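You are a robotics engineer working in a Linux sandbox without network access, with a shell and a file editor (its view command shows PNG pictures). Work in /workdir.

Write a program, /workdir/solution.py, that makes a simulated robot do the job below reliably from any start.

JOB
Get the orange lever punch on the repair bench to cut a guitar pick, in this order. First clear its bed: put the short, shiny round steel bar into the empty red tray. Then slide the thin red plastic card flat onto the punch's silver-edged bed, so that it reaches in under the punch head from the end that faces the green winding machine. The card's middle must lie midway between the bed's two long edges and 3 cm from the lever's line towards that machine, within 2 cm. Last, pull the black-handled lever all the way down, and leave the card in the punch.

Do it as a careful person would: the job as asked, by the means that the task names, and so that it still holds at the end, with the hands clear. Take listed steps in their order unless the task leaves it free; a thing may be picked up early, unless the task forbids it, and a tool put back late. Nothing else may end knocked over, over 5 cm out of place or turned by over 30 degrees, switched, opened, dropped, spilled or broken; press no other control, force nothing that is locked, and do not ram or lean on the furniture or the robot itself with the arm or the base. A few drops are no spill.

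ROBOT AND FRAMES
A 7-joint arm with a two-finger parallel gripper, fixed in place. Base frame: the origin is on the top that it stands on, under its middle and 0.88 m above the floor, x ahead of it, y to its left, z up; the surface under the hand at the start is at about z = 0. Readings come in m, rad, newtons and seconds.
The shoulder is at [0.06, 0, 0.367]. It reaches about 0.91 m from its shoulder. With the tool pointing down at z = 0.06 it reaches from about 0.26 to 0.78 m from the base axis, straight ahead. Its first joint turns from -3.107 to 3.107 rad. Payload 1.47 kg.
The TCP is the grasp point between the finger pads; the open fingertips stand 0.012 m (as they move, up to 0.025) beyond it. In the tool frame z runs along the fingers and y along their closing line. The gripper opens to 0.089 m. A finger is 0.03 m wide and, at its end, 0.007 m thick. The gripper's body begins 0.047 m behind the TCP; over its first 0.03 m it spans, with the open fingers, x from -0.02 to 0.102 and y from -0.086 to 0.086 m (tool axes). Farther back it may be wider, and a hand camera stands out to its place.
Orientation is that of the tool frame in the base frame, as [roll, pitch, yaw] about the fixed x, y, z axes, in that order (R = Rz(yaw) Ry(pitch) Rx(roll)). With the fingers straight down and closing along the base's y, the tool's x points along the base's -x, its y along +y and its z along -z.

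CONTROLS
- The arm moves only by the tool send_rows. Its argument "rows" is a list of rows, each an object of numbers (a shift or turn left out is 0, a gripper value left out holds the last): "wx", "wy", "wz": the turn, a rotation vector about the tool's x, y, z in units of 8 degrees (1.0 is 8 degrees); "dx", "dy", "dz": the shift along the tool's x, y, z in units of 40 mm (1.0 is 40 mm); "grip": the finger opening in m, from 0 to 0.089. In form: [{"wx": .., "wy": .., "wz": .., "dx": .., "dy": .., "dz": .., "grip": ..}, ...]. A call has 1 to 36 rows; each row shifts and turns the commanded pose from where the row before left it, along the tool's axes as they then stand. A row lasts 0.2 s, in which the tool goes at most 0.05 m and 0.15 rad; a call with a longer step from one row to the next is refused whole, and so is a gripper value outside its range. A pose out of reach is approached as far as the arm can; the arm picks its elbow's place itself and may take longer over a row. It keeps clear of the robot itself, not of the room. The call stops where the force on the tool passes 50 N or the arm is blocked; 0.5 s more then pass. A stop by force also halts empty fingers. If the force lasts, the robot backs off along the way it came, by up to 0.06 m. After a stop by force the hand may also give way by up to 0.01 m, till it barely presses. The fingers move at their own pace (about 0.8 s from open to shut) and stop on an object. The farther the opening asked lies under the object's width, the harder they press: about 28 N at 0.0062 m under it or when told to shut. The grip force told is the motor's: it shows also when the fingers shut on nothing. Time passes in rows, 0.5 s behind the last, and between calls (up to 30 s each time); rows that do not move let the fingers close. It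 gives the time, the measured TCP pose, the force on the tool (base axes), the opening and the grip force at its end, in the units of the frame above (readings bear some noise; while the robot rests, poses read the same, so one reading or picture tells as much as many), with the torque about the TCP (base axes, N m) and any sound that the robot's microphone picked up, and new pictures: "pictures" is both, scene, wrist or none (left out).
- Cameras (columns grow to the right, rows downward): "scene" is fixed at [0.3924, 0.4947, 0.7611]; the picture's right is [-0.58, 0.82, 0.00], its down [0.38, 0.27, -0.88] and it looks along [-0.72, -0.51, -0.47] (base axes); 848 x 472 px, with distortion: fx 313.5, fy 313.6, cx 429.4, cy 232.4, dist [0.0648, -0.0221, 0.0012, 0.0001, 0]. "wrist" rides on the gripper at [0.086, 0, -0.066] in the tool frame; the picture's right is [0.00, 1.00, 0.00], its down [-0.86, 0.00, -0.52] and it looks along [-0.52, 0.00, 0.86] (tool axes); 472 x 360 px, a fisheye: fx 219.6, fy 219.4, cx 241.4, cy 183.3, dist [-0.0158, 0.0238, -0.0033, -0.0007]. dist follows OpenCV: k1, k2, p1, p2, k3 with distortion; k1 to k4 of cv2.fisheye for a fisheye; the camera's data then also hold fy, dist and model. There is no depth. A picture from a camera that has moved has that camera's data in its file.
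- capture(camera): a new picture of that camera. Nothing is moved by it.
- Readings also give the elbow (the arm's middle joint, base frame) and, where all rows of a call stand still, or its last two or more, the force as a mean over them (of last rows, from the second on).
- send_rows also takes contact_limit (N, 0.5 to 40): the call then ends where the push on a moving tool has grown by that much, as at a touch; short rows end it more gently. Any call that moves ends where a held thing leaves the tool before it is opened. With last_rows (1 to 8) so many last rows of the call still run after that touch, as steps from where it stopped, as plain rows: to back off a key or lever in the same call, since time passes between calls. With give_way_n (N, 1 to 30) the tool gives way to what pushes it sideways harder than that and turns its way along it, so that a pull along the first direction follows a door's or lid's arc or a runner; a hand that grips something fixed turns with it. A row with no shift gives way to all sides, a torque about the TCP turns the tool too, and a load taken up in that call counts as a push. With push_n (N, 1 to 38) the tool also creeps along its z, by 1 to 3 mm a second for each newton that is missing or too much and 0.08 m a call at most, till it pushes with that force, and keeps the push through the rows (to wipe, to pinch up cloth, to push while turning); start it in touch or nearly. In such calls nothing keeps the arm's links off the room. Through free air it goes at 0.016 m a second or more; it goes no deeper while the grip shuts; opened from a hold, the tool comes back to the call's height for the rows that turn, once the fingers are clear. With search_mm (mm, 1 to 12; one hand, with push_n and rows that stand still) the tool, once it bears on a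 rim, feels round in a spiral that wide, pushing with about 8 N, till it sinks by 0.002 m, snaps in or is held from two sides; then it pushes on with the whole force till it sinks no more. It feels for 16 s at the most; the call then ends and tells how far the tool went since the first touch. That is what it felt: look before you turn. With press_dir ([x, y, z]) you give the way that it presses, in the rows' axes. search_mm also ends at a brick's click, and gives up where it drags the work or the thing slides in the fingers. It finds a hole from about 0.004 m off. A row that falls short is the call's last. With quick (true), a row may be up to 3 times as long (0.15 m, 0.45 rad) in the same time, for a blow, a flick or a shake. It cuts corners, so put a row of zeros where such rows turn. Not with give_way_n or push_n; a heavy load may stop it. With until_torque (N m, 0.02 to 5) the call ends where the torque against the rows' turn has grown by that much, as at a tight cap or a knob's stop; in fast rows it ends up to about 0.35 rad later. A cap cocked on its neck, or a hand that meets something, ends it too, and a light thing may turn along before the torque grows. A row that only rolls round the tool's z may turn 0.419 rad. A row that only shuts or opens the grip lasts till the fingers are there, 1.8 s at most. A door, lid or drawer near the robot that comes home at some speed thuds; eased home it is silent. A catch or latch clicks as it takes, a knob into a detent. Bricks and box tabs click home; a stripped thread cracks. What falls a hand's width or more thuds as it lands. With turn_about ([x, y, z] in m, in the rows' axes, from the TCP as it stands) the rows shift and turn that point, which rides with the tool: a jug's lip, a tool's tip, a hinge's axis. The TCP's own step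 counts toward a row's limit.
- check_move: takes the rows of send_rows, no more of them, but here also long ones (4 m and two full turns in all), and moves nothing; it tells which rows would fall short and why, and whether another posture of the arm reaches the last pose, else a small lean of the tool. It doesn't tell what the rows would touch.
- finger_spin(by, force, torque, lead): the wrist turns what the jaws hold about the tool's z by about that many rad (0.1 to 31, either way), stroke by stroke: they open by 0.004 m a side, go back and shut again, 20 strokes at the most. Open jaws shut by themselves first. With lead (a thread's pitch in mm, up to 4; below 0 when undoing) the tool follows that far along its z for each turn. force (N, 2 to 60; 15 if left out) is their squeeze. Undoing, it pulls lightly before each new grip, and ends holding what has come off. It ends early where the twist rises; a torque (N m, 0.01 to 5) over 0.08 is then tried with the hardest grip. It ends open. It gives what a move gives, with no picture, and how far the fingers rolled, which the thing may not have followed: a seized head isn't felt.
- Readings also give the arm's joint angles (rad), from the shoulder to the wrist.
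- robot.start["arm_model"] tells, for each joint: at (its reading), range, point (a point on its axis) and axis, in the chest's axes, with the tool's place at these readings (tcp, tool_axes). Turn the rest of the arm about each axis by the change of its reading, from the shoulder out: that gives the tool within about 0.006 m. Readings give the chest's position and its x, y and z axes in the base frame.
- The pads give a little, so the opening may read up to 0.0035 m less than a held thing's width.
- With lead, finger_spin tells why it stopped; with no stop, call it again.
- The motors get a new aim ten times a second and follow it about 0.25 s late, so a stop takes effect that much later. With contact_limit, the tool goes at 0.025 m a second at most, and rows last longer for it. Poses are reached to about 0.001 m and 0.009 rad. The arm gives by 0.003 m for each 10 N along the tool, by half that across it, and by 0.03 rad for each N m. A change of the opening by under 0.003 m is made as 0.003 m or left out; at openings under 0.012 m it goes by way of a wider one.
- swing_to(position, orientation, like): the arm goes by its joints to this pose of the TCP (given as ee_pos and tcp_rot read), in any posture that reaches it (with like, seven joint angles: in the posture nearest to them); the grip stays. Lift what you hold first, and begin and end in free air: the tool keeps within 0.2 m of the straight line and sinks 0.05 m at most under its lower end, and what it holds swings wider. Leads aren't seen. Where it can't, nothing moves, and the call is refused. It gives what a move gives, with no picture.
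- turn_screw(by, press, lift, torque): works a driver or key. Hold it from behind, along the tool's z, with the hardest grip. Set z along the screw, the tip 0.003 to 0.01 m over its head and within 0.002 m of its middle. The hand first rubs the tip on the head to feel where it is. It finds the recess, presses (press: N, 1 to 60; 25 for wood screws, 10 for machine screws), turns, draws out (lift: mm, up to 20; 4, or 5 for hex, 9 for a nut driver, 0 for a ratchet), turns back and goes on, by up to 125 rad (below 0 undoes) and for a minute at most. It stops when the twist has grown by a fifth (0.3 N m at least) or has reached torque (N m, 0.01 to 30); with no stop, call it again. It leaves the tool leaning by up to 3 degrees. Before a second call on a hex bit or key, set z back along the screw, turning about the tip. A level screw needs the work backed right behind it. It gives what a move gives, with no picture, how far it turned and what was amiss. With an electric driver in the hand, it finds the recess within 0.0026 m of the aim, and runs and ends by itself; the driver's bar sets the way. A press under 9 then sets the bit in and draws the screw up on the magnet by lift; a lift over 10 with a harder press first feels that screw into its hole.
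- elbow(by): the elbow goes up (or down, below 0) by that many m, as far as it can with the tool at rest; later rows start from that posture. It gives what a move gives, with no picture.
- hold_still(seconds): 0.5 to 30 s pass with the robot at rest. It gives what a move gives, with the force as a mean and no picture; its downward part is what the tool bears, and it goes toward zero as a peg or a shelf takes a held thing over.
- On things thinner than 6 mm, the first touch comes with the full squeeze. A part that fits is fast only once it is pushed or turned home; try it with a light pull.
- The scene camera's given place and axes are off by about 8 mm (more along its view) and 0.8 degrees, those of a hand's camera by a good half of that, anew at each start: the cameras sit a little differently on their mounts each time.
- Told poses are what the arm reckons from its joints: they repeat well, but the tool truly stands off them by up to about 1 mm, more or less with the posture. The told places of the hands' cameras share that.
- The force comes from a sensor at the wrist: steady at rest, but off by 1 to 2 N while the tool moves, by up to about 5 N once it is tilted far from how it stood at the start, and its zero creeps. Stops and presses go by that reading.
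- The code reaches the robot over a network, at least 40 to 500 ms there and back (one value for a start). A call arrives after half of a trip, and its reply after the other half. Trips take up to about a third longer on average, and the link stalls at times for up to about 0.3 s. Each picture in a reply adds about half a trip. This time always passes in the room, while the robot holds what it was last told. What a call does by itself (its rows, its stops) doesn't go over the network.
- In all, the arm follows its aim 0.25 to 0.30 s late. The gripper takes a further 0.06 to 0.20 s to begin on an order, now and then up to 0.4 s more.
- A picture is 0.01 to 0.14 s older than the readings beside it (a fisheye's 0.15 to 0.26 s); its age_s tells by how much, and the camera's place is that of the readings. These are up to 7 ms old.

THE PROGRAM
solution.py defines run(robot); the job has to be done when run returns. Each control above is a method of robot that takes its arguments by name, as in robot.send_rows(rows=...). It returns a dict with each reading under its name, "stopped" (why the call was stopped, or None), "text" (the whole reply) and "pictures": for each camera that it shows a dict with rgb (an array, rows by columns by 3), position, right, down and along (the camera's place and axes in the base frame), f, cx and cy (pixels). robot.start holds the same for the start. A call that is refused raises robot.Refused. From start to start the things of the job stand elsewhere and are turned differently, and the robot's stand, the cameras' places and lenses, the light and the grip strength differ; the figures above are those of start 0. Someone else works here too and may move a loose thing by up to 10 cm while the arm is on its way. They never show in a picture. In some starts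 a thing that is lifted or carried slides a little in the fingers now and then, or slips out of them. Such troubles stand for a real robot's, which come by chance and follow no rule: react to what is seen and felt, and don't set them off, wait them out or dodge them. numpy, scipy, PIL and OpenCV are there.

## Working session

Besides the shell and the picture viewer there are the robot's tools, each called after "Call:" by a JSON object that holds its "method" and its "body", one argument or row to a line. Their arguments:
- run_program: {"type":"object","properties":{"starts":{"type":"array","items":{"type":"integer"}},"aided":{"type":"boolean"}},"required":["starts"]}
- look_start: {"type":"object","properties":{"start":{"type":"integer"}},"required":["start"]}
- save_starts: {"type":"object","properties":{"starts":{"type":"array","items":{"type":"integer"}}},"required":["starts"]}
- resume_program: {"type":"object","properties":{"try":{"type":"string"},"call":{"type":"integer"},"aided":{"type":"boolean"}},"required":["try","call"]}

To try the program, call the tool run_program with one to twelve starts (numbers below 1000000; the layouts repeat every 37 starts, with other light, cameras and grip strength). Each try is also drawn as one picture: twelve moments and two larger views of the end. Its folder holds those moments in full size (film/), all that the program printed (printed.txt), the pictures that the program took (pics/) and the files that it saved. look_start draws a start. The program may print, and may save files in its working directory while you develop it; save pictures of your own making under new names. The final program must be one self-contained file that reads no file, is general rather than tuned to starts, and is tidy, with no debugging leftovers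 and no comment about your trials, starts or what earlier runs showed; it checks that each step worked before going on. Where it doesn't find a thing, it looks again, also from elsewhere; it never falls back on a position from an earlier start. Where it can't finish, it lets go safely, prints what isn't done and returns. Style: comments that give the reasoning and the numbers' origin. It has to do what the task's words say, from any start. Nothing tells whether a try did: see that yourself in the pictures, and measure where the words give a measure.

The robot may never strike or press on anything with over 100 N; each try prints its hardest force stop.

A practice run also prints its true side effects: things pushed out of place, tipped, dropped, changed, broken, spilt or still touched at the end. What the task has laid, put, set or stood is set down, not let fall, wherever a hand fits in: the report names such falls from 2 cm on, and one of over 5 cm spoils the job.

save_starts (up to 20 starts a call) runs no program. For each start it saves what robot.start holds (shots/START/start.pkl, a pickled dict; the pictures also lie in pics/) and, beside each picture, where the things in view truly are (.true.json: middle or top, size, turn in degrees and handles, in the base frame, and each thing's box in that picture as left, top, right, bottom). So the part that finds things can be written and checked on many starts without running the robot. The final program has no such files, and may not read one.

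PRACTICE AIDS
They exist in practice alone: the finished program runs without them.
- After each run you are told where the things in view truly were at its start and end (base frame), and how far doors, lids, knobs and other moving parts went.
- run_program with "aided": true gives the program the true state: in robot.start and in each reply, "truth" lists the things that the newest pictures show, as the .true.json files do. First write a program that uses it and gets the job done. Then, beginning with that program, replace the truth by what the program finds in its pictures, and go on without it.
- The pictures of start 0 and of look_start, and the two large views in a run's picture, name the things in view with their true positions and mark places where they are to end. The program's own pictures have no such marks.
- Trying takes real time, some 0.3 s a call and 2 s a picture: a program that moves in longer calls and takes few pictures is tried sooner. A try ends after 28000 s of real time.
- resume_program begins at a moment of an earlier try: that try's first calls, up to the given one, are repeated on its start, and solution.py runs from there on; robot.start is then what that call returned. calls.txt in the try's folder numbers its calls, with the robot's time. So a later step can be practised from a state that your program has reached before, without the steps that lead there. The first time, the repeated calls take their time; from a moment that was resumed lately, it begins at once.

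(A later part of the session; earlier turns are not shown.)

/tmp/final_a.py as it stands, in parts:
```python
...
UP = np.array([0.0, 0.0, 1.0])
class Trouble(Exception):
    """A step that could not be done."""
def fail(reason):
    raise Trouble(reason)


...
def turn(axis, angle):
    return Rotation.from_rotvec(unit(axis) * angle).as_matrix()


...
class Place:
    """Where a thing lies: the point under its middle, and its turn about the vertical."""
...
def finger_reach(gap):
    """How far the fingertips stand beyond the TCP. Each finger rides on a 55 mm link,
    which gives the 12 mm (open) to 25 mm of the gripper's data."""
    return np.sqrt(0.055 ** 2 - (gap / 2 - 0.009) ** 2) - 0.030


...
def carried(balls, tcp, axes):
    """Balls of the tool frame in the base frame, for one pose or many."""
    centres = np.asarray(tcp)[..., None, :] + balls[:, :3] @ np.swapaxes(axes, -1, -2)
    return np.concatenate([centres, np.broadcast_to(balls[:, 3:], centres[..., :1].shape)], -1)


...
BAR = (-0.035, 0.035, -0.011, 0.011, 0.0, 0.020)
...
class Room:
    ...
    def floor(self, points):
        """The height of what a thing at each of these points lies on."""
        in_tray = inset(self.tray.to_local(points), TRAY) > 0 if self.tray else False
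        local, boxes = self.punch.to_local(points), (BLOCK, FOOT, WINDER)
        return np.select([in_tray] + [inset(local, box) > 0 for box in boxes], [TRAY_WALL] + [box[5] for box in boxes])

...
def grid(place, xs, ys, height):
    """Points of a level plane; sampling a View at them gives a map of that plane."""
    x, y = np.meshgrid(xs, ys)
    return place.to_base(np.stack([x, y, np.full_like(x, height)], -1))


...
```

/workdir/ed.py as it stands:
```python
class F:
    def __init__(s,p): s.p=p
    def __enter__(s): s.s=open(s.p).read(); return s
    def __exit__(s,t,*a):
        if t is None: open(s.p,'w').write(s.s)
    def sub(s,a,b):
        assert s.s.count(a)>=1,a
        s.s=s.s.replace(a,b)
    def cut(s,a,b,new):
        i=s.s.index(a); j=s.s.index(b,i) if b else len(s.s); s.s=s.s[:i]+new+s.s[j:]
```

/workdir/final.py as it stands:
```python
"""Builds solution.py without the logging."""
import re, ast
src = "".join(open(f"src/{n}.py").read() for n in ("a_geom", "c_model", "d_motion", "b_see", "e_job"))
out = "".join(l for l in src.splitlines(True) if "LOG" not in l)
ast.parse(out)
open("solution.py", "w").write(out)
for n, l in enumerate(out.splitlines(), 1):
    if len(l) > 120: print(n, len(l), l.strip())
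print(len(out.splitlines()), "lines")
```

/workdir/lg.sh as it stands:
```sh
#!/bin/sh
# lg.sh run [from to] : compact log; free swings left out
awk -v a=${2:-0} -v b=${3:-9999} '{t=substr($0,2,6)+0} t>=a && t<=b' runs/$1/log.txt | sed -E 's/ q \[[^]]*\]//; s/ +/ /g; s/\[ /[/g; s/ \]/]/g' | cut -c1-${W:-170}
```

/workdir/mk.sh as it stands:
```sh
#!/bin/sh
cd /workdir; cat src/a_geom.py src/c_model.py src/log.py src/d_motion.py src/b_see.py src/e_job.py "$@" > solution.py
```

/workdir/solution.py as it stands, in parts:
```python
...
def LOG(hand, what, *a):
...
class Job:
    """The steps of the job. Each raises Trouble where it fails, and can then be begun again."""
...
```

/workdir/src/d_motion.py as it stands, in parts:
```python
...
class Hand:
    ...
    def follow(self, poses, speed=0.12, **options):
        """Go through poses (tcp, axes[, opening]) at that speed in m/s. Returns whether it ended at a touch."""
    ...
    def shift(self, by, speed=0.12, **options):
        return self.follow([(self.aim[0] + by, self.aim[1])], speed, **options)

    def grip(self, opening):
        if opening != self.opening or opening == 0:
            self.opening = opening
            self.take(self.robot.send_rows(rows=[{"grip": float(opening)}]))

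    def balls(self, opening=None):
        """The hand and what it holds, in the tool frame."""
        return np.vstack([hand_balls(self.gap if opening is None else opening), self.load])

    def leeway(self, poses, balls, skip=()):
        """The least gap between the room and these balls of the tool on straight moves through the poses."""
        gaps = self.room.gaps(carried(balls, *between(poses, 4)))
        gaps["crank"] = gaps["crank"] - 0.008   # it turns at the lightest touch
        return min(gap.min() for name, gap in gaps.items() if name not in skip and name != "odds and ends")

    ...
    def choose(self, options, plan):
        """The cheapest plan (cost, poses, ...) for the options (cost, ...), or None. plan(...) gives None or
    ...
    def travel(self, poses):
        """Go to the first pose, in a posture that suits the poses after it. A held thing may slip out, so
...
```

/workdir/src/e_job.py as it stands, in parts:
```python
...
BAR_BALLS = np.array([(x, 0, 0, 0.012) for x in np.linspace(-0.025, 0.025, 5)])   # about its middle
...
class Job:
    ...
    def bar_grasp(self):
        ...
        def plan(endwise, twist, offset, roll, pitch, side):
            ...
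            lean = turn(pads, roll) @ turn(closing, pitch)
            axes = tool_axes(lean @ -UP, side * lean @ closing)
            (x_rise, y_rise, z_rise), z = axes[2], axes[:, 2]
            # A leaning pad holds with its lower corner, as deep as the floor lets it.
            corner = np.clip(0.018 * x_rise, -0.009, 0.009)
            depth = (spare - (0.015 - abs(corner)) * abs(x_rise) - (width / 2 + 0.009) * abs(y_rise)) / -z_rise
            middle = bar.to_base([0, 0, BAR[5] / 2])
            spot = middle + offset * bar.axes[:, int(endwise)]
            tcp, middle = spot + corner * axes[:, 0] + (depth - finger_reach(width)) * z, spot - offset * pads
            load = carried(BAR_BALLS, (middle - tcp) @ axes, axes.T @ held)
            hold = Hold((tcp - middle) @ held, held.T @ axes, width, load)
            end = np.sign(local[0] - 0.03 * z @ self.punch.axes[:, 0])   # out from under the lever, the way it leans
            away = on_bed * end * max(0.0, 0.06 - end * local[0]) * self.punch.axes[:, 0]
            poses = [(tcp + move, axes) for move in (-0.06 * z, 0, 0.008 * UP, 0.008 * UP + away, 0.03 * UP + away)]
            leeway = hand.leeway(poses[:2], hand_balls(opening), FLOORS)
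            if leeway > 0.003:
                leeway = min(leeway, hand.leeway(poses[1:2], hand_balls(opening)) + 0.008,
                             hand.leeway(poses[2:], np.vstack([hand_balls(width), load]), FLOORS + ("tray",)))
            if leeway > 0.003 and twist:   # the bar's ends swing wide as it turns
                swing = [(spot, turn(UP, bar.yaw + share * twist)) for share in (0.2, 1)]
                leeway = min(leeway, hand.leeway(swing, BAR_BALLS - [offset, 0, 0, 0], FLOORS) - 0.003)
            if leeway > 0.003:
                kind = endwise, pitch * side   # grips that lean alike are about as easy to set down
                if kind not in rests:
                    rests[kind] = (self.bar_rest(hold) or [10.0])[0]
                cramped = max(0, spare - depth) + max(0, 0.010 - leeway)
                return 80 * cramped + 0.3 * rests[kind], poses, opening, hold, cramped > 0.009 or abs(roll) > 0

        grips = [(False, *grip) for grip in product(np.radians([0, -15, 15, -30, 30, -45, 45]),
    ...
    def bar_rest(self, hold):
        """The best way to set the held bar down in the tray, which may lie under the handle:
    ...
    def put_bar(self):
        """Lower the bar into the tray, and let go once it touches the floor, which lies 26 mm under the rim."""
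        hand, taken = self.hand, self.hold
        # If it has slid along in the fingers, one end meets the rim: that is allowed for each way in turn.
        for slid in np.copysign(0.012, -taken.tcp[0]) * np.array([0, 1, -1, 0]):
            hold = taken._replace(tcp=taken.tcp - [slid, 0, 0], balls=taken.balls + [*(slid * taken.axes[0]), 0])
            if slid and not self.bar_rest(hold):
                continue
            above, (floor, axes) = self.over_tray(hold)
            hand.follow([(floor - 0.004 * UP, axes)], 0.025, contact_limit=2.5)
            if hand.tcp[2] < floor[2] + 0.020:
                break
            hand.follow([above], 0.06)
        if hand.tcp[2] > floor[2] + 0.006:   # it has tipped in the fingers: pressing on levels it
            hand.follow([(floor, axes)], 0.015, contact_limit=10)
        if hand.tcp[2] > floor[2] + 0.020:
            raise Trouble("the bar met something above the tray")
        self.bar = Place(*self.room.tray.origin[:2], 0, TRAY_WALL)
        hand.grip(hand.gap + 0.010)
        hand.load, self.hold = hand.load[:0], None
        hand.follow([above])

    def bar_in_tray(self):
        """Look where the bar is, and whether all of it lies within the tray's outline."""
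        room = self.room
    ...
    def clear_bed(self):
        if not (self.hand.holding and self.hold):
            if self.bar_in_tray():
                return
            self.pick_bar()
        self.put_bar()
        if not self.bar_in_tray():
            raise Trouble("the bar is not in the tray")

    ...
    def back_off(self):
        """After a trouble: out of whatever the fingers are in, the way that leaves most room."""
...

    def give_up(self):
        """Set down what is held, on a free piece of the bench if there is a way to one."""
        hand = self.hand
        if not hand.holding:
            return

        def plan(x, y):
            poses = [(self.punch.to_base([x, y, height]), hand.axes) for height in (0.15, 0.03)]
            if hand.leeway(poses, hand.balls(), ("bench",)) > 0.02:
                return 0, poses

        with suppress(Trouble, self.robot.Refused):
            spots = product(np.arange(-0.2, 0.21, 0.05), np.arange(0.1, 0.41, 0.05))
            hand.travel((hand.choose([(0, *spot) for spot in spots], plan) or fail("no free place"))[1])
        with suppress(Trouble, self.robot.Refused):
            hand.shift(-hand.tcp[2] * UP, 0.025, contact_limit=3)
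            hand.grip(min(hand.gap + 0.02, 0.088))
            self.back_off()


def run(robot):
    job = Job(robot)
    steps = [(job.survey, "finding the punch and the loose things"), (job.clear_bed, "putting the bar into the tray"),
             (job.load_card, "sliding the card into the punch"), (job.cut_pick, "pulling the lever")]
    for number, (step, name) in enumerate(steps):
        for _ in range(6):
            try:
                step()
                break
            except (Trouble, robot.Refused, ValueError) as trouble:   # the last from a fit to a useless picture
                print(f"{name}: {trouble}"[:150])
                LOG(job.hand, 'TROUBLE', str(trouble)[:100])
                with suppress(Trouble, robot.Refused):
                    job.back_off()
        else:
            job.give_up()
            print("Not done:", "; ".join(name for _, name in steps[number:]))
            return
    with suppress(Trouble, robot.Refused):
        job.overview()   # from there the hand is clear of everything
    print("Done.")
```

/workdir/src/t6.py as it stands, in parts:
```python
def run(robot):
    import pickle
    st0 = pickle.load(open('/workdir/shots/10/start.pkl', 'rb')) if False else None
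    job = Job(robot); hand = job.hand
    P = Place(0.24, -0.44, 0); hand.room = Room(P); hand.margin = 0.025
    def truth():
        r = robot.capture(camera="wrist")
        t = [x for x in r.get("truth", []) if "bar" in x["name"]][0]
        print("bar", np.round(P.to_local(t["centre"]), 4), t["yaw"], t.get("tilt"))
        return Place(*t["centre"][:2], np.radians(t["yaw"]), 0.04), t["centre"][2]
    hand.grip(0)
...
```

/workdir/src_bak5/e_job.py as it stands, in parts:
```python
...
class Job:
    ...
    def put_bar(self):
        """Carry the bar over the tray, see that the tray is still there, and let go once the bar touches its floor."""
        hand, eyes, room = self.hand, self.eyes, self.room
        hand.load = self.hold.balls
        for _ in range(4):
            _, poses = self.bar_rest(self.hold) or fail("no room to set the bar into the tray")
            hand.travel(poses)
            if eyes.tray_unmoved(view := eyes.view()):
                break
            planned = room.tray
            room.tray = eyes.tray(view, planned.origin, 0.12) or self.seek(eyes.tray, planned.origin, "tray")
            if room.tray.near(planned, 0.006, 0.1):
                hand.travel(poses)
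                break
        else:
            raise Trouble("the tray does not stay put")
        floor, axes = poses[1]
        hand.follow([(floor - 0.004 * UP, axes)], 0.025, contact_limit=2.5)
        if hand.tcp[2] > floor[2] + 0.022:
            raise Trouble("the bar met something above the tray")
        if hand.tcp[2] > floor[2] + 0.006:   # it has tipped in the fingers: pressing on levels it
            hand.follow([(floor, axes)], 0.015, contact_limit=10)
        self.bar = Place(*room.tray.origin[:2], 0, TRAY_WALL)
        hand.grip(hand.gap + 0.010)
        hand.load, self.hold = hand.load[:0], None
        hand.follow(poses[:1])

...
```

```bash
cd /workdir && cp src_bak5/e_job.py src/e_job.py && cat > /tmp/e2.py <<'EOF'
import sys; sys.path.insert(0, '/workdir')
from ed import F
with F('/workdir/src/e_job.py') as f:
    f.sub('''            tcp, middle = spot + corner * axes[:, 0] + (depth - finger_reach(width)) * z, spot - offset * pads
            load = carried(BAR_BALLS, (middle - tcp) @ axes, axes.T @ held)
''', '''            tcp = spot + corner * axes[:, 0] + (depth - finger_reach(width)) * z
            # A twisted pad that reaches past the bar's end pushes it along, by a good half of that overreach.
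            pushed = 0.6 * max(0, (0.015 + BAR[3] * abs(np.sin(twist))) / np.cos(twist) + abs(offset) - BAR[1])
            middle = spot - (offset + np.sign(offset) * pushed) * pads
            load = carried(BAR_BALLS, (middle - tcp) @ axes, axes.T @ held)
''')
    f.sub('''                kind = endwise, pitch * side   # grips that lean alike are about as easy to set down
''', '''                kind = endwise, pitch * side, pushed > 0.005   # such grips are about as easy to set down
''')
    f.sub('''                return 80 * cramped + 0.3 * rests[kind], poses, opening, hold, cramped > 0.009 or abs(roll) > 0
''', '''                cost = 80 * cramped + 50 * pushed + 0.3 * rests[kind]
                return cost, poses, opening, hold, cramped > 0.009 or abs(roll) > 0
''')
    f.sub('''        """Carry the bar over the tray, see that the tray is still there, and let go once the bar touches its floor."""
''', '''        """Carry the bar over the tray, see that the tray is still there, and let go once the bar touches its floor.
        Returns False if it does not go in as it is held."""
''')
    f.sub('''            _, poses = self.bar_rest(self.hold) or fail("no room to set the bar into the tray")
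            hand.travel(poses)
''', '''            _, poses = self.bar_rest(self.hold) or (None, None)
            if not poses:
                return False
            hand.travel(poses)
''')
    f.sub('''        if hand.tcp[2] > floor[2] + 0.022:
            raise Trouble("the bar met something above the tray")
''', '''        if hand.tcp[2] > floor[2] + 0.017:   # it has slid in the fingers, and would stay leaning on the 26 mm wall
            hand.follow(poses[:1], 0.06)
            return False
''')
    f.sub('''        hand.load, self.hold = hand.load[:0], None
        hand.follow(poses[:1])

    def bar_in_tray''', '''        hand.load, self.hold = hand.load[:0], None
        hand.follow(poses[:1])
        return True

    def bar_in_tray''')
    f.sub('''        self.put_bar()
        if not self.bar_in_tray():
''', '''        if not self.put_bar():
            self.set_down()
            self.bar = Place(*self.hand.tcp[:2], 0)
            raise Trouble("the bar has been set down to be taken afresh")
        if not self.bar_in_tray():
''')
    f.cut('    def give_up(self):', '\ndef run(robot):', '''    def let_go(self):
        """Lower what is held till it touches something, and leave it there."""
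        hand = self.hand
        hand.shift(-hand.tcp[2] * UP, 0.025, contact_limit=3)
        hand.grip(min(hand.gap + 0.014, 0.088))
        hand.load, self.hold = hand.load[:0], None
        self.back_off()

    def set_down(self):
        """Set what is held on the bench, at a spot nearby with room all round it."""
        hand = self.hand
        level = self.hold.axes if self.hold else hand.axes

        def plan(spot, yaw):
            poses = [(spot + height * UP, turn(UP, yaw) @ level) for height in (0.11, 0.04)]
            if (leeway := hand.leeway(poses, hand.balls(), ("bench",))) > 0.02:
                return 60 * max(0, 0.06 - leeway), poses

        spots = grid(self.punch, np.arange(-0.2, 0.21, 0.04), np.arange(0.1, 0.41, 0.04), 0).reshape(-1, 3)
        options = [(2 * np.linalg.norm(spot - hand.tcp), spot, yaw)
                   for spot, yaw in product(spots, np.radians(np.arange(0, 360, 45)))]
        hand.travel((hand.choose(options, plan) or fail("no free spot on the bench"))[1])
        self.let_go()

    def give_up(self):
        """End with empty fingers: on a free spot of the bench, or else on whatever lies below."""
        for way in (self.set_down, self.let_go):
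            if self.hand.holding:
                with suppress(Trouble, self.robot.Refused):
                    way()

''')
EOF
./py /tmp/e2.py && grep -n "LOG" src/d_motion.py src/e_job.py | head -30; cat src/t9.py | head -40
```

```text
src/d_motion.py:48:        LOG(self, 'move')
src/d_motion.py:133:                    chosen = option # LOG
src/d_motion.py:134:        if best: LOG(self, 'choose', plan.__qualname__[4:12], best[0], *chosen)
src/d_motion.py:186:                    LOG(self, 'route', effort, number)
src/d_motion.py:211:                    LOG(self, 'refused', q)
src/e_job.py:102:            LOG(hand, 'first', score)
src/e_job.py:123:        LOG(hand, 'punch', self.punch.origin, np.degrees(self.punch.yaw), share, mount)
src/e_job.py:264:            LOG(self.hand, 'free', self.punch.to_local(goal.origin))
src/e_job.py:295:            LOG(hand, 'deeper', shift @ self.punch.axes, leeway)
src/e_job.py:306:        LOG(hand, 'sunk', sunk[2])
src/e_job.py:479:            LOG(self.hand, 'sweep', self.punch.to_local(end.origin), np.degrees(end.yaw - self.punch.yaw))
src/e_job.py:553:        LOG(hand, 'depth', depth)
src/e_job.py:574:        LOG(self.hand, 'miss', self.punch.to_local(self.card.origin) - CARD_GOAL, np.degrees(wrap(self.card.yaw - self.punch.yaw, np.pi)))
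src/e_job.py:623:            LOG(hand, 'lever', np.degrees(angle), np.degrees(reached()), push)
src/e_job.py:697:                LOG(job.hand, 'TROUBLE', str(trouble)[:100])

_run = run
def run(robot):
    rng = np.random.default_rng(int(robot.start["pictures"]["wrist"]["rgb"].sum()))
    left = {"card": rng.uniform(0.0, 0.33), "bar": rng.uniform(0.0, 0.25)}
    swing, box = robot.swing_to, {}
    init = Hand.__init__
    def init2(self, r): init(self, r); box["hand"] = self
    Hand.__init__ = init2
    def swing2(position, orientation, like):
        hand = box["hand"]
        what = "card" if hand.gap < 0.004 else "bar"
        if not hand.holding or left[what] is None:
            return swing(position=position, orientation=orientation, like=like)
        d = np.linalg.norm(position - hand.tcp)
        if d < left[what]:
            left[what] -= d
            return swing(position=position, orientation=orientation, like=like)
        q = hand.joints + (np.array(like) - hand.joints) * max(0.05, left[what] / d); left[what] = None
        t, a, _, _ = hand.arm.forward(q)
        swing(position=t[0].tolist(), orientation=Rotation.from_matrix(a[0]).as_euler("xyz").tolist(), like=q.tolist())
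        robot.send_rows(rows=[{"grip": 0.03 if what == "card" else 0.085}]); robot.hold_still(seconds=0.5)
        r = robot.send_rows(rows=[{"grip": 0.0}]); r["stopped"] = f"TEST drop {what} at {np.round(hand.room.punch.to_local(t[0]), 2)}"
        return r
    robot.swing_to = swing2
    _run(robot)
```

```bash
cd /workdir && cat > src/t12.py <<'EOF'

_run = run
def run(robot):
    rng = np.random.default_rng(int(robot.start["pictures"]["wrist"]["rgb"].sum()))
    put, state = Job.put_bar, {"n": 0}
    def put2(self):
        state["n"] += 1
        if state["n"] > 1:
            return put(self)
        self.hand.travel(self.bar_rest(self.hold)[1])
        return False
    Job.put_bar = put2
    if rng.random() < 0.4:
        def lay(self): raise Trouble("TEST no laying")
        Job.lay_card = lay
    else:
        Job.load_card = Job.cut_pick = lambda self: None
    _run(robot)
EOF
./mk.sh src/t12.py && ./py -c "import ast;ast.parse(open('/workdir/solution.py').read())"
```

```text
(no output)
```

Call:
{"method": "run_program", "body": {
  "starts": [1010,1012,1015,1018,1021,1024],
  "aided": true
}}

```text
start 1010: the program ran to its end; ended at 224 s after 94 calls; force stops 0; side effects: none; picture: runs/035_start1010/film.png
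truly, at the start (base frame, m): steel tone bar middle [0.428, 0.274, 0.052], turned -126.0 degrees; reject tray middle [0.278, 0.256, 0.015], turned 95.0 degrees; celluloid blank middle [0.2, 0.1, 0.022], turned 0.0 degrees; pick punch bed top [0.44, 0.266, 0.04], turned -90.0 degrees; pick punch lever middle [0.385, 0.24, 0.155], turned to -0.0 degrees (shut 0.0, open 27.0)
truly, at the end (base frame, m): steel tone bar middle [0.225, 0.222, 0.014], turned -54.0 degrees; reject tray middle [0.224, 0.218, 0.015], turned 95.0 degrees; celluloid blank middle [0.2, 0.1, 0.022], turned 0.0 degrees; pick punch bed top [0.44, 0.266, 0.04], turned -90.0 degrees; pick punch lever middle [0.385, 0.24, 0.155], turned to -0.0 degrees (shut 0.0, open 27.0); sponge middle [0.22, 0.44, 0.016]; guitar polish tin middle [0.2, 0.1, 0.011], turned 0.0 degrees; pickup winder zero button middle [0.387, 0.55, 0.058], slid to -0.0 (shut 0.0, open 0.003); felt dauber middle [-0.045, 0.39, 0.029], turned 0.0 degrees; pickup bobbin middle [0.42, 0.618, 0.1], turned to -0.0 degrees (shut 0.0, open 360.0); oil dish middle [-0.045, 0.5, 0.013], turned 0.0 degrees
truly, parts that move: pick punch lever turns from 0 (shut) to 27 (open) degrees: -0 at the start, -0 to -0 on the way, -0 at the end; pickup winder crank turns from 0 (shut) to 360 (open) degrees: 0 at the start, 0 to 0 on the way, 0 at the end; pickup bobbin turns from 0 (shut) to 360 (open) degrees: -0 at the start, -0 to -0 on the way, -0 at the end; pickup winder zero button slides from 0 (shut) to 3 (open) mm: -0 at the start, -0 to -0 on the way, -0 at the end; guitar tuner power switch turns from 0 (shut) to 24 (open) degrees: -0 at the start, -0 to -0 on the way, -0 at the end; turntable start button slides from 0 (shut)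 to 3 (open) mm: -0 at the start, -0 to -0 on the way, -0 at the end
putting the bar into the tray: the held thing left the tool; the commanded pose is now the measured one
Done.

start 1012: the program ran to its end; ended at 154 s after 66 calls; force stops 0; side effects: none; picture: runs/035_start1012/film.png
truly, at the start (base frame, m): steel tone bar middle [0.279, -0.433, 0.052], turned 50.0 degrees; reject tray middle [0.267, -0.192, 0.015], turned -158.0 degrees; celluloid blank middle [0.1, -0.2, 0.022], turned -90.0 degrees; pick punch bed top [0.266, -0.44, 0.04], turned 180.0 degrees; pick punch lever middle [0.24, -0.385, 0.155], turned to -0.0 degrees (shut 0.0, open 27.0); vinyl record middle [-0.24, -0.44, 0.394], turned -90.0 degrees; empty record sleeve middle [-0.24, -0.44, 0.392], turned -90.0 degrees; pickup winder crank middle [0.478, -0.43, 0.122], turned to 0.0 degrees (shut 0.0, open 360.0)
truly, at the end (base frame, m): steel tone bar middle [0.281, -0.185, 0.014], turned -23.0 degrees; reject tray middle [0.267, -0.192, 0.015], turned -158.0 degrees; celluloid blank middle [0.1, -0.2, 0.022], turned -90.0 degrees; pick punch bed top [0.266, -0.44, 0.04], turned 180.0 degrees; pick punch lever middle [0.24, -0.385, 0.155], turned to -0.0 degrees (shut 0.0, open 27.0); sponge middle [0.44, -0.22, 0.016]; pickup winder crank middle [0.478, -0.43, 0.122], turned to 0.0 degrees (shut 0.0, open 360.0); guitar polish tin middle [0.1, -0.2, 0.011], turned -90.0 degrees; pickup winder zero button middle [0.55, -0.387, 0.058], slid to -0.0 (shut 0.0, open 0.003); felt dauber middle [0.39, 0.045, 0.029], turned -90.0 degrees; pickup bobbin middle [0.618, -0.42, 0.1], turned to -0.0 degrees (shut 0.0, open 360.0); oil dish middle [0.5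, 0.045, 0.013], turned -90.0 degrees
truly, parts that move: pick punch lever turns from 0 (shut) to 27 (open) degrees: -0 at the start, -0 to -0 on the way, -0 at the end; pickup winder crank turns from 0 (shut) to 360 (open) degrees: 0 at the start, 0 to 0 on the way, 0 at the end; pickup winder zero button slides from 0 (shut) to 3 (open) mm: -0 at the start, -0 to -0 on the way, -0 at the end; pickup bobbin turns from 0 (shut) to 360 (open) degrees: -0 at the start, -0 to -0 on the way, -0 at the end
putting the bar into the tray: the bar has been set down to be taken afresh
Done.

start 1015: the program ran to its end; ended at 200 s after 103 calls; force stops 0; side effects: none; picture: runs/035_start1015/film.png
truly, at the start (base frame, m): steel tone bar middle [0.285, -0.44, 0.053], turned -90.0 degrees; reject tray middle [0.316, -0.191, 0.015], turned -170.0 degrees; celluloid blank middle [0.1, -0.2, 0.022], turned -90.0 degrees; pick punch bed top [0.266, -0.44, 0.04], turned 180.0 degrees; pick punch lever middle [0.24, -0.385, 0.155], turned to -0.0 degrees (shut 0.0, open 27.0); pickup winder crank middle [0.478, -0.43, 0.122], turned to 0.0 degrees (shut 0.0, open 360.0)
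truly, at the end (base frame, m): steel tone bar middle [0.316, -0.19, 0.014], turned 160.0 degrees; reject tray middle [0.316, -0.191, 0.015], turned -170.0 degrees; celluloid blank middle [0.015, -0.277, 0.001], turned -45.0 degrees; pick punch bed top [0.266, -0.44, 0.04], turned 180.0 degrees; pick punch lever middle [0.24, -0.385, 0.155], turned to -0.0 degrees (shut 0.0, open 27.0); guitar polish tin middle [0.1, -0.201, 0.011], turned -90.0 degrees; turntable start button middle [-0.252, -0.217, -0.042], slid to -0.0 (shut 0.0, open 0.003); sponge middle [0.44, -0.22, 0.016]; empty record sleeve middle [-0.24, -0.44, 0.392], turned -90.0 degrees; vinyl record middle [-0.24, -0.44, 0.394], turned -90.0 degrees; turntable plug middle [-0.3, -0.585, 0.05], turned 180.0 degrees
truly, parts that move: pick punch lever turns from 0 (shut) to 27 (open) degrees: -0 at the start, -0 to -0 on the way, -0 at the end; pickup winder crank turns from 0 (shut) to 360 (open) degrees: 0 at the start, 0 to 0 on the way, 0 at the end; pickup winder zero button slides from 0 (shut) to 3 (open) mm: -0 at the start, -0 to -0 on the way, -0 at the end; pickup bobbin turns from 0 (shut) to 360 (open) degrees: -0 at the start, -0 to -0 on the way, -0 at the end; guitar tuner power switch turns from 0 (shut) to 24 (open) degrees: -0 at the start, -0 to -0 on the way, -0 at the end; turntable platter turns from 0 (shut) to 360 (open) degrees: 0 at the start, 0 to 0 on the way, 0 at the end; turntable start button slides from 0 (shut) to 3 (open) mm: -0 at the start, -0 to -0 on the way, -0 at the end
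putting the bar into the tray: the bar has been set down to be taken afresh
sliding the card into the punch: TEST no laying
sliding the card into the punch: TEST no laying
sliding the card into the punch: TEST no laying
sliding the card into the punch: TEST no laying
sliding the card into the punch: TEST no laying
sliding the card into the punch: TEST no laying
Not done: sliding the card into the punch; pulling the lever

start 1018: the program ran to its end; ended at 266 s after 115 calls; force stops 0; side effects: none; picture: runs/035_start1018/film.png
truly, at the start (base frame, m): steel tone bar middle [0.279, -0.458, 0.052], turned 123.0 degrees; reject tray middle [0.302, -0.247, 0.015], turned 50.0 degrees; celluloid blank middle [0.1, -0.2, 0.022], turned -90.0 degrees; pick punch bed top [0.266, -0.44, 0.04], turned 180.0 degrees; pick punch lever middle [0.24, -0.385, 0.155], turned to -0.0 degrees (shut 0.0, open 27.0); vinyl record middle [-0.24, -0.44, 0.394], turned -90.0 degrees; empty record sleeve middle [-0.24, -0.44, 0.392], turned -90.0 degrees
truly, at the end (base frame, m): reject tray middle [0.302, -0.247, 0.015], turned 50.0 degrees; celluloid blank middle [0.254, -0.034, 0.001], turned -45.0 degrees; pick punch bed top [0.266, -0.44, 0.04], turned 180.0 degrees; pick punch lever middle [0.24, -0.385, 0.155], turned to -0.0 degrees (shut 0.0, open 27.0); felt dauber middle [0.39, 0.045, 0.029], turned -90.0 degrees; sponge middle [0.44, -0.22, 0.016]; guitar polish tin middle [0.1, -0.201, 0.011], turned -90.0 degrees; oil dish middle [0.5, 0.045, 0.013], turned -90.0 degrees; pickup winder crank middle [0.478, -0.43, 0.122], turned to 0.0 degrees (shut 0.0, open 360.0)
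truly, parts that move: pick punch lever turns from 0 (shut) to 27 (open) degrees: -0 at the start, -0 to -0 on the way, -0 at the end; pickup winder crank turns from 0 (shut) to 360 (open) degrees: 0 at the start, 0 to 0 on the way, 0 at the end; pickup bobbin turns from 0 (shut) to 360 (open) degrees: -0 at the start, -0 to -0 on the way, -0 at the end; pickup winder zero button slides from 0 (shut) to 3 (open) mm: -0 at the start, -0 to -0 on the way, -0 at the end; guitar tuner power switch turns from 0 (shut) to 24 (open) degrees: -0 at the start, -0 to -0 on the way, -0 at the end
putting the bar into the tray: the bar has been set down to be taken afresh
sliding the card into the punch: TEST no laying
sliding the card into the punch: TEST no laying
sliding the card into the punch: TEST no laying
sliding the card into the punch: TEST no laying
sliding the card into the punch: TEST no laying
sliding the card into the punch: TEST no laying
Not done: sliding the card into the punch; pulling the lever

start 1021: the program ran to its end; ended at 212 s after 117 calls; force stops 0; side effects: none; picture: runs/035_start1021/film.png
truly, at the start (base frame, m): steel tone bar middle [0.526, -0.125, 0.052], turned 31.0 degrees; reject tray middle [0.298, 0.168, 0.015], turned -44.0 degrees; celluloid blank middle [0.212, -0.071, 0.022], turned -45.0 degrees; pick punch bed top [0.499, -0.123, 0.04], turned -135.0 degrees; pick punch lever middle [0.442, -0.103, 0.155], turned to -0.0 degrees (shut 0.0, open 27.0); vinyl record middle [0.142, -0.481, 0.394], turned -45.0 degrees; empty record sleeve middle [0.142, -0.481, 0.392], turned -45.0 degrees; pickup winder crank middle [0.642, 0.034, 0.122], turned to 0.0 degrees (shut 0.0, open 360.0)
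truly, at the end (base frame, m): steel tone bar middle [0.296, 0.171, 0.014], turned -44.0 degrees; reject tray middle [0.298, 0.168, 0.015], turned -44.0 degrees; celluloid blank middle [0.181, -0.175, 0.001], turned -10.0 degrees; pick punch bed top [0.499, -0.123, 0.04], turned -135.0 degrees; pick punch lever middle [0.442, -0.103, 0.155], turned to -0.0 degrees (shut 0.0, open 27.0); guitar polish tin middle [0.213, -0.071, 0.011], turned -45.0 degrees; turntable start button middle [-0.025, -0.332, -0.042], slid to -0.0 (shut 0.0, open 0.003); sponge middle [0.467, 0.156, 0.016]; turntable plug middle [0.202, -0.626, 0.05], turned -135.0 degrees; turntable platter middle [-0.01, -0.538, -0.033], turned to 0.0 degrees (shut 0.0, open 360.0); empty record sleeve middle [0.142, -0.481, 0.392], turned -45.0 degrees; turntable mains lead middle [0.184, -0.611, -0.059]
truly, parts that move: pick punch lever turns from 0 (shut) to 27 (open) degrees: -0 at the start, -0 to -0 on the way, -0 at the end; pickup winder crank turns from 0 (shut) to 360 (open) degrees: 0 at the start, 0 to 0 on the way, 0 at the end; pickup bobbin turns from 0 (shut) to 360 (open) degrees: -0 at the start, -0 to -0 on the way, -0 at the end; pickup winder zero button slides from 0 (shut) to 3 (open) mm: -0 at the start, -0 to -0 on the way, -0 at the end; guitar tuner power switch turns from 0 (shut) to 24 (open) degrees: -0 at the start, -0 to -0 on the way, -0 at the end; turntable start button slides from 0 (shut) to 3 (open) mm: -0 at the start, -0 to -0 on the way, -0 at the end; turntable platter turns from 0 (shut) to 360 (open) degrees: 0 at the start, 0 to 0 on the way, 0 at the end
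putting the bar into the tray: the bar has been set down to be taken afresh
sliding the card into the punch: TEST no laying
sliding the card into the punch: TEST no laying
sliding the card into the punch: TEST no laying
sliding the card into the punch: TEST no laying
sliding the card into the punch: TEST no laying
sliding the card into the punch: TEST no laying
Not done: sliding the card into the punch; pulling the lever

start 1024: the program ran to its end; ended at 264 s after 114 calls; force stops 0; side effects: none; picture: runs/035_start1024/film.png
truly, at the start (base frame, m): steel tone bar middle [0.29, -0.461, 0.053], turned 65.0 degrees; reject tray middle [0.453, -0.094, 0.015], turned -7.0 degrees; celluloid blank middle [0.1, -0.2, 0.022], turned -90.0 degrees; pick punch bed top [0.266, -0.44, 0.04], turned 180.0 degrees; pick punch lever middle [0.24, -0.385, 0.155], turned to -0.0 degrees (shut 0.0, open 27.0); pickup winder crank middle [0.478, -0.43, 0.122], turned to 0.0 degrees (shut 0.0, open 360.0)
truly, at the end (base frame, m): steel tone bar middle [0.448, -0.094, 0.014], turned 9.0 degrees; reject tray middle [0.453, -0.094, 0.015], turned -7.0 degrees; celluloid blank middle [0.019, -0.281, 0.001], turned -45.0 degrees; pick punch bed top [0.266, -0.44, 0.04], turned 180.0 degrees; pick punch lever middle [0.24, -0.385, 0.155], turned to -0.0 degrees (shut 0.0, open 27.0); guitar polish tin middle [0.1, -0.201, 0.011], turned -90.0 degrees; turntable start button middle [-0.252, -0.217, -0.042], slid to -0.0 (shut 0.0, open 0.003); sponge middle [0.44, -0.22, 0.016]
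truly, parts that move: pick punch lever turns from 0 (shut) to 27 (open) degrees: -0 at the start, -0 to -0 on the way, -0 at the end; pickup winder crank turns from 0 (shut) to 360 (open) degrees: 0 at the start, 0 to 0 on the way, 0 at the end; pickup bobbin turns from 0 (shut) to 360 (open) degrees: -0 at the start, -0 to -0 on the way, -0 at the end; pickup winder zero button slides from 0 (shut) to 3 (open) mm: -0 at the start, -0 to -0 on the way, -0 at the end; guitar tuner power switch turns from 0 (shut) to 24 (open) degrees: -0 at the start, -0 to -0 on the way, -0 at the end; turntable start button slides from 0 (shut) to 3 (open) mm: -0 at the start, -0 to -0 on the way, -0 at the end; turntable platter turns from 0 (shut) to 360 (open) degrees: 0 at the start, 0 to 0 on the way, 0 at the end
putting the bar into the tray: the bar has been set down to be taken afresh
sliding the card into the punch: TEST no laying
sliding the card into the punch: TEST no laying
sliding the card into the punch: TEST no laying
sliding the card into the punch: TEST no laying
sliding the card into the punch: TEST no laying
sliding the card into the punch: TEST no laying
Not done: sliding the card into the punch; pulling the lever
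```

```bash
cd /workdir && for r in 1010 1012 1015 1018 1021 1024; do echo "== $r"; grep "choose bar_gras\|choose set_down\|TROUBLE\|see *0.034.*0.004\] .* score 0.[6-9]" runs/035_start$r/log.txt | grep -v "TEST no" | sed -E 's/ +/ /g' | cut -c1-130; done; W=140 ./lg.sh 035_start1010 60 135 | grep -v "route\|choose bar_rest\|score 0.[0-4]" | head -60
```

```text
== 1010
[ 21.5] choose bar_gras 1.6547 0.0 0.5236 0.0 0.0 0.5585 1.0
[ 91.7] TROUBLE the held thing left the tool; the commanded pose is now the measured one
[ 98.7] choose bar_gras 1.9658 0.0 0.0 0.02 -0.12 0.0 -1.0
[ 133.9] choose bar_gras 1.4068 0.0 0.0 0.0 0.0 0.2094 -1.0
== 1012
[ 25.8] choose bar_gras 0.981 0.0 -0.5236 0.01 0.0 0.2094 -1.0
[ 87.1] choose set_down 1.8875 [ 0.4018 -0.1023 0. ] 0.0
[ 99.1] TROUBLE the bar has been set down to be taken afresh
[ 103.4] choose bar_gras 0.4275 0.0 0.0 0.0 0.0 0.2094 -1.0
== 1015
[ 26.7] choose bar_gras 0.9936 1.0 0.0 0.0 0.0 0.2094 -1.0
[ 67.6] choose set_down 1.7562 [ 0.3588 -0.0608 0. ] 0.0
[ 77.4] TROUBLE the bar has been set down to be taken afresh
[ 81.0] choose bar_gras 0.4214 0.0 0.0 0.0 0.0 0.2094 -1.0
[ 109.7] choose bar_gras 0.2477 0.0 0.0 0.0 0.0 0.0 -1.0
[ 190.5] choose set_down 2.3684 [ 0.0392 -0.3013 0. ] 0.7854
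== 1018
[ 27.1] choose bar_gras 2.607 0.0 0.7854 -0.02 0.12 -0.2094 1.0
[ 66.0] choose bar_gras 0.9869 0.0 0.7854 0.0 0.0 -0.2094 1.0
[ 129.1] choose set_down 2.0337 [ 0.3195 -0.1002 0. ] 3.1416
[ 140.8] TROUBLE the bar has been set down to be taken afresh
[ 147.0] choose bar_gras 0.5085 0.0 0.0 0.0 0.0 0.384 -1.0
[ 254.2] choose set_down 2.2642 [ 0.2792 -0.0605 0. ] 0.7854
== 1021
[ 25.4] choose bar_gras 0.7469 0.0 0.0 0.01 0.0 0.2094 -1.0
[ 65.9] choose set_down 1.0595 [ 0.298 -0.1847 0. ] 5.4978
[ 82.6] TROUBLE the bar has been set down to be taken afresh
[ 87.4] choose bar_gras 0.468 0.0 0.0 0.0 0.0 -0.2094 1.0
[ 115.7] choose bar_gras 1.8268 0.0 0.0 0.0 0.0 -0.5585 1.0
[ 206.3] choose set_down 2.3961 [ 0.2414 -0.1847 0. ] 0.7854
== 1024
[ 28.0] choose bar_gras 1.9009 0.0 0.0 0.02 0.12 0.5585 -1.0
[ 73.8] choose bar_gras 1.1699 0.0 -0.7854 0.0 0.0 0.2094 -1.0
[ 140.4] choose set_down 1.4737 [ 0.3201 -0.181 0. ] 0.0
[ 152.7] TROUBLE the bar has been set down to be taken afresh
[ 157.4] choose bar_gras 0.3816 0.0 0.0 0.0 0.0 0.2094 -1.0
[ 174.9] see 0.034 at [0.072 0.258 0.004] yaw 1.2 score 0.75 share 0.46
[ 254.1] choose set_down 2.2848 [ 0.0405 -0.302 0. ] 0.7854
[62.1] move [0.0364 0.0101 0.0734] z[-0.52 0.07 -0.85] err [-0.6 0.1 -0.2] F [0.3 0.1 -0.4] gap 0.0593 
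[65.3] move [0.0368 0.0102 0.0737] z[-0.52 0.07 -0.85] err [-0.2 0.2 0.1] F [0.5 0.3 -0.3] gap 0.0218 
[66.3] move [0.0368 0.0102 0.0737] z[-0.52 0.07 -0.85] err [-0.2 0.2 0.1] F [0.4 0.2 -0.2] gap 0.0218 
[67.7] move [0.0368 0.0102 0.0737] z[-0.52 0.07 -0.85] err [-0.2 0.2 0.1] F [0.4 0.2 -0.3] gap 0.0218 
[67.7] deeper [-0. -0.0054 0.] 0.013
[68.8] move [0.0371 0.0048 0.0769] z[-0.52 0.07 -0.85] err [-0. 0.1 -0.7] F [0.5 0.2 -0.9] gap 0.0218 
[69.8] move [0.0373 0.0048 0.0779] z[-0.52 0.07 -0.85] err [0.2 0.2 0.3] F [0.5 0.3 -0.2] gap 0.0273 
[71.7] move [0.0373 0.0049 0.069] z[-0.52 0.07 -0.85] err [0.2 0.3 2.4] F [0.5 0.3 0.3] gap 0.0273 STOP stopped in row 6: the force on the t
[72.6] move [0.0373 0.005 0.07] z[-0.52 0.07 -0.85] err [-0. 0.1 0.3] F [0.4 0.4 -0.2] gap 0.0273 
[73.4] move [0.0374 0.0049 0.07] z[-0.52 0.07 -0.85] err [0.1 0. 0.3] F [0.4 0.3 -0.1] gap 0.0273 
[74.6] move [0.0374 0.005 0.07] z[-0.52 0.07 -0.85] err [0.1 0.1 0.3] F [0.4 0.2 -0.1] gap 0.0218 
[76.0] move [0.0374 0.005 0.07] z[-0.52 0.07 -0.85] err [0.1 0.1 0.3] F [0.2 0.6 0.5] gap 0.0218 
[76.0] sunk 0.0036
[79.3] move [0.0639 0.0103 0.1032] z[-0.52 0.07 -0.85] err [-0.2 0.3 -0.4] F [0.6 0.4 -0.9] gap 0.0218 
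[90.3] move [0.105 0.0787 0.12] z[-0.13 0.07 -0.99] err [0.3 -0.2 -0.1] F [0.5 -0.3 -0.8] gap 0.0218 
[91.7] move [0.1779 0.1064 0.1064] z[0.08 -0.03 -1.] err [-26.7 -9. 2.9] F [0.1 0.1 -0.7] gap 0.0113 STOP the held thing left the tool; the 
[91.7] TROUBLE the held thing left the tool; the commanded pose is now the measured one
[92.6] move [0.1777 0.105 0.1067] z[0.08 -0.03 -1.] err [-0.2 -1.4 0.3] F [0.2 -0.2 0.] gap 0.0 
[94.0] move [0.1743 0.1069 0.147] z[0.08 -0.03 -1.] err [-0.6 -0.7 0.7] F [0.3 -0.1 0.1] gap 0.0 
[94.0] choose look_at. 0.5949 3.927 0.0 0.16
[95.5] move [0.1837 0.1028 0.1603] z[-0.01 -0. -1.] err [0. 0.2 0.3] F [0.2 0. 0.] gap 0.0 
[97.1] move [0.1836 0.1025 0.1601] z[-0.01 -0. -1.] err [-0.1 -0.1 0.1] F [0.1 -0.2 0.1] gap 0.0803 
[97.1] see 0.034 at [0.115 0.1462 0.004] yaw -58.7 score 0.66 share 0.46
[97.1] choose look_at. 0.5402 3.927 0.0 0.16
[98.7] move [0.1148 0.1457 0.1602] z[-0. -0. -1.] err [-0.1 -0.5 0.2] F [0.2 -0.4 0.2] gap 0.0803 
[98.7] see 0.034 at [0.1137 0.1486 0.004] yaw -58.5 score 0.68 share 0.56
[98.7] see 0.034 at [0.0345 0.2258 0.04] yaw -89.7 score -0.00 share 0.00
[98.7] choose bar_gras 1.9658 0.0 0.0 0.02 -0.12 0.0 -1.0
[98.7] free [0.1223 0.1538 0.]
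[98.7] choose slide.<l 0.2591 0.0 3.6652 60.0 0.0
[123.2] move [0.1149 0.1457 0.1601] z[-0. -0. -1.] err [-0. -0.5 0.1] F [0.2 -0.1 0.2] gap 0.0 
[124.8] move [0.129 0.1363 0.0788] z[-0.44 0.24 -0.87] err [0.1 -0.1 0.3] F [0.4 0.1 0.2] gap 0.0 
[126.0] move [0.1149 0.1433 0.0526] z[-0.44 0.24 -0.87] err [-0.7 -0.2 0.1] F [0.4 0.1 0.1] gap 0.0 
[127.8] move [0.1159 0.1431 0.0429] z[-0.44 0.24 -0.87] err [0.3 -0.4 6.4] F [0.2 0.2 0.2] gap 0.0 STOP stopped in row 6: the force on the t
[129.4] move [0.1249 0.1495 0.0429] z[-0.44 0.24 -0.87] err [0.7 0.7 0.] F [0.5 -0.1 4.4] gap 0.0 
[130.5] move [0.1236 0.1498 0.053] z[-0.44 0.24 -0.87] err [-1.3 0.3 -1.9] F [0.3 0.2 0.1] gap 0.0 
[130.5] choose look_at. 0.6323 3.927 0.0 0.16
[132.3] move [0.1138 0.149 0.1605] z[0. -0. -1.] err [0.1 0.5 0.5] F [0.2 -0.1 0.1] gap 0.0 
[133.9] move [0.1138 0.1486 0.1602] z[0. -0. -1.] err [0.1 0.1 0.2] F [0.2 -0.1 0.2] gap 0.0803 
[133.9] see 0.034 at [0.122 0.1545 0.004] yaw -58.5 score 0.68 share 0.52
[133.9] choose bar_gras 1.4068 0.0 0.0 0.0 0.0 0.2094 -1.0
```

```bash
cd /workdir && grep "see *0.034\|see *0.065" runs/035_start1018/log.txt | sed -E 's/ +/ /g' | grep "score 0.[6-9]" | sed -n '1p;$p' | cut -c1-120; rm -rf src_bak6; cp -r src src_bak6; ./py final.py && grep -c "LOG\|TEST" solution.py; awk 'length>120' solution.py | wc -l; diff /tmp/final_a.py solution.py | grep -c '^[<>]'; ./py -c "import ast;ast.parse(open('/workdir/solution.py').read())"; md5sum solution.py; cp solution.py /tmp/final_b.py; sed -n '/def back_off/,$p' solution.py | sed -n '14,50p'
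```

```text
[ 24.6] see 0.065 at [0.0617 0.1937 0. ] yaw 49.2 score 0.85 share 0.95
[ 208.8] see 0.034 at [0.0592 0.1941 0.004 ] yaw 2.9 score 0.84 share 0.56
1397 lines
0
0
72
ad303805dd11eca3e9b4feb25a319dda  solution.py
                                                              (hand.tcp + way, hand.axes)], hand.balls())), 0.06)

    def let_go(self):
        """Lower what is held till it touches something, and leave it there."""
        hand = self.hand
        hand.shift(-hand.tcp[2] * UP, 0.025, contact_limit=3)
        hand.grip(min(hand.gap + 0.014, 0.088))
        hand.load, self.hold = hand.load[:0], None
        self.back_off()

    def set_down(self):
        """Set what is held on the bench, at a spot nearby with room all round it."""
        hand = self.hand
        level = self.hold.axes if self.hold else hand.axes

        def plan(spot, yaw):
            poses = [(spot + height * UP, turn(UP, yaw) @ level) for height in (0.11, 0.04)]
            if (leeway := hand.leeway(poses, hand.balls(), ("bench",))) > 0.02:
                return 60 * max(0, 0.06 - leeway), poses

        spots = grid(self.punch, np.arange(-0.2, 0.21, 0.04), np.arange(0.1, 0.41, 0.04), 0).reshape(-1, 3)
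        options = [(2 * np.linalg.norm(spot - hand.tcp), spot, yaw)
                   for spot, yaw in product(spots, np.radians(np.arange(0, 360, 45)))]
        hand.travel((hand.choose(options, plan) or fail("no free spot on the bench"))[1])
        self.let_go()

    def give_up(self):
        """End with empty fingers: on a free spot of the bench, or else on whatever lies below."""
        for way in (self.set_down, self.let_go):
            if self.hand.holding:
                with suppress(Trouble, self.robot.Refused):
                    way()


def run(robot):
    job = Job(robot)
    steps = [(job.survey, "finding the punch and the loose things"), (job.clear_bed, "putting the bar into the tray"),
```

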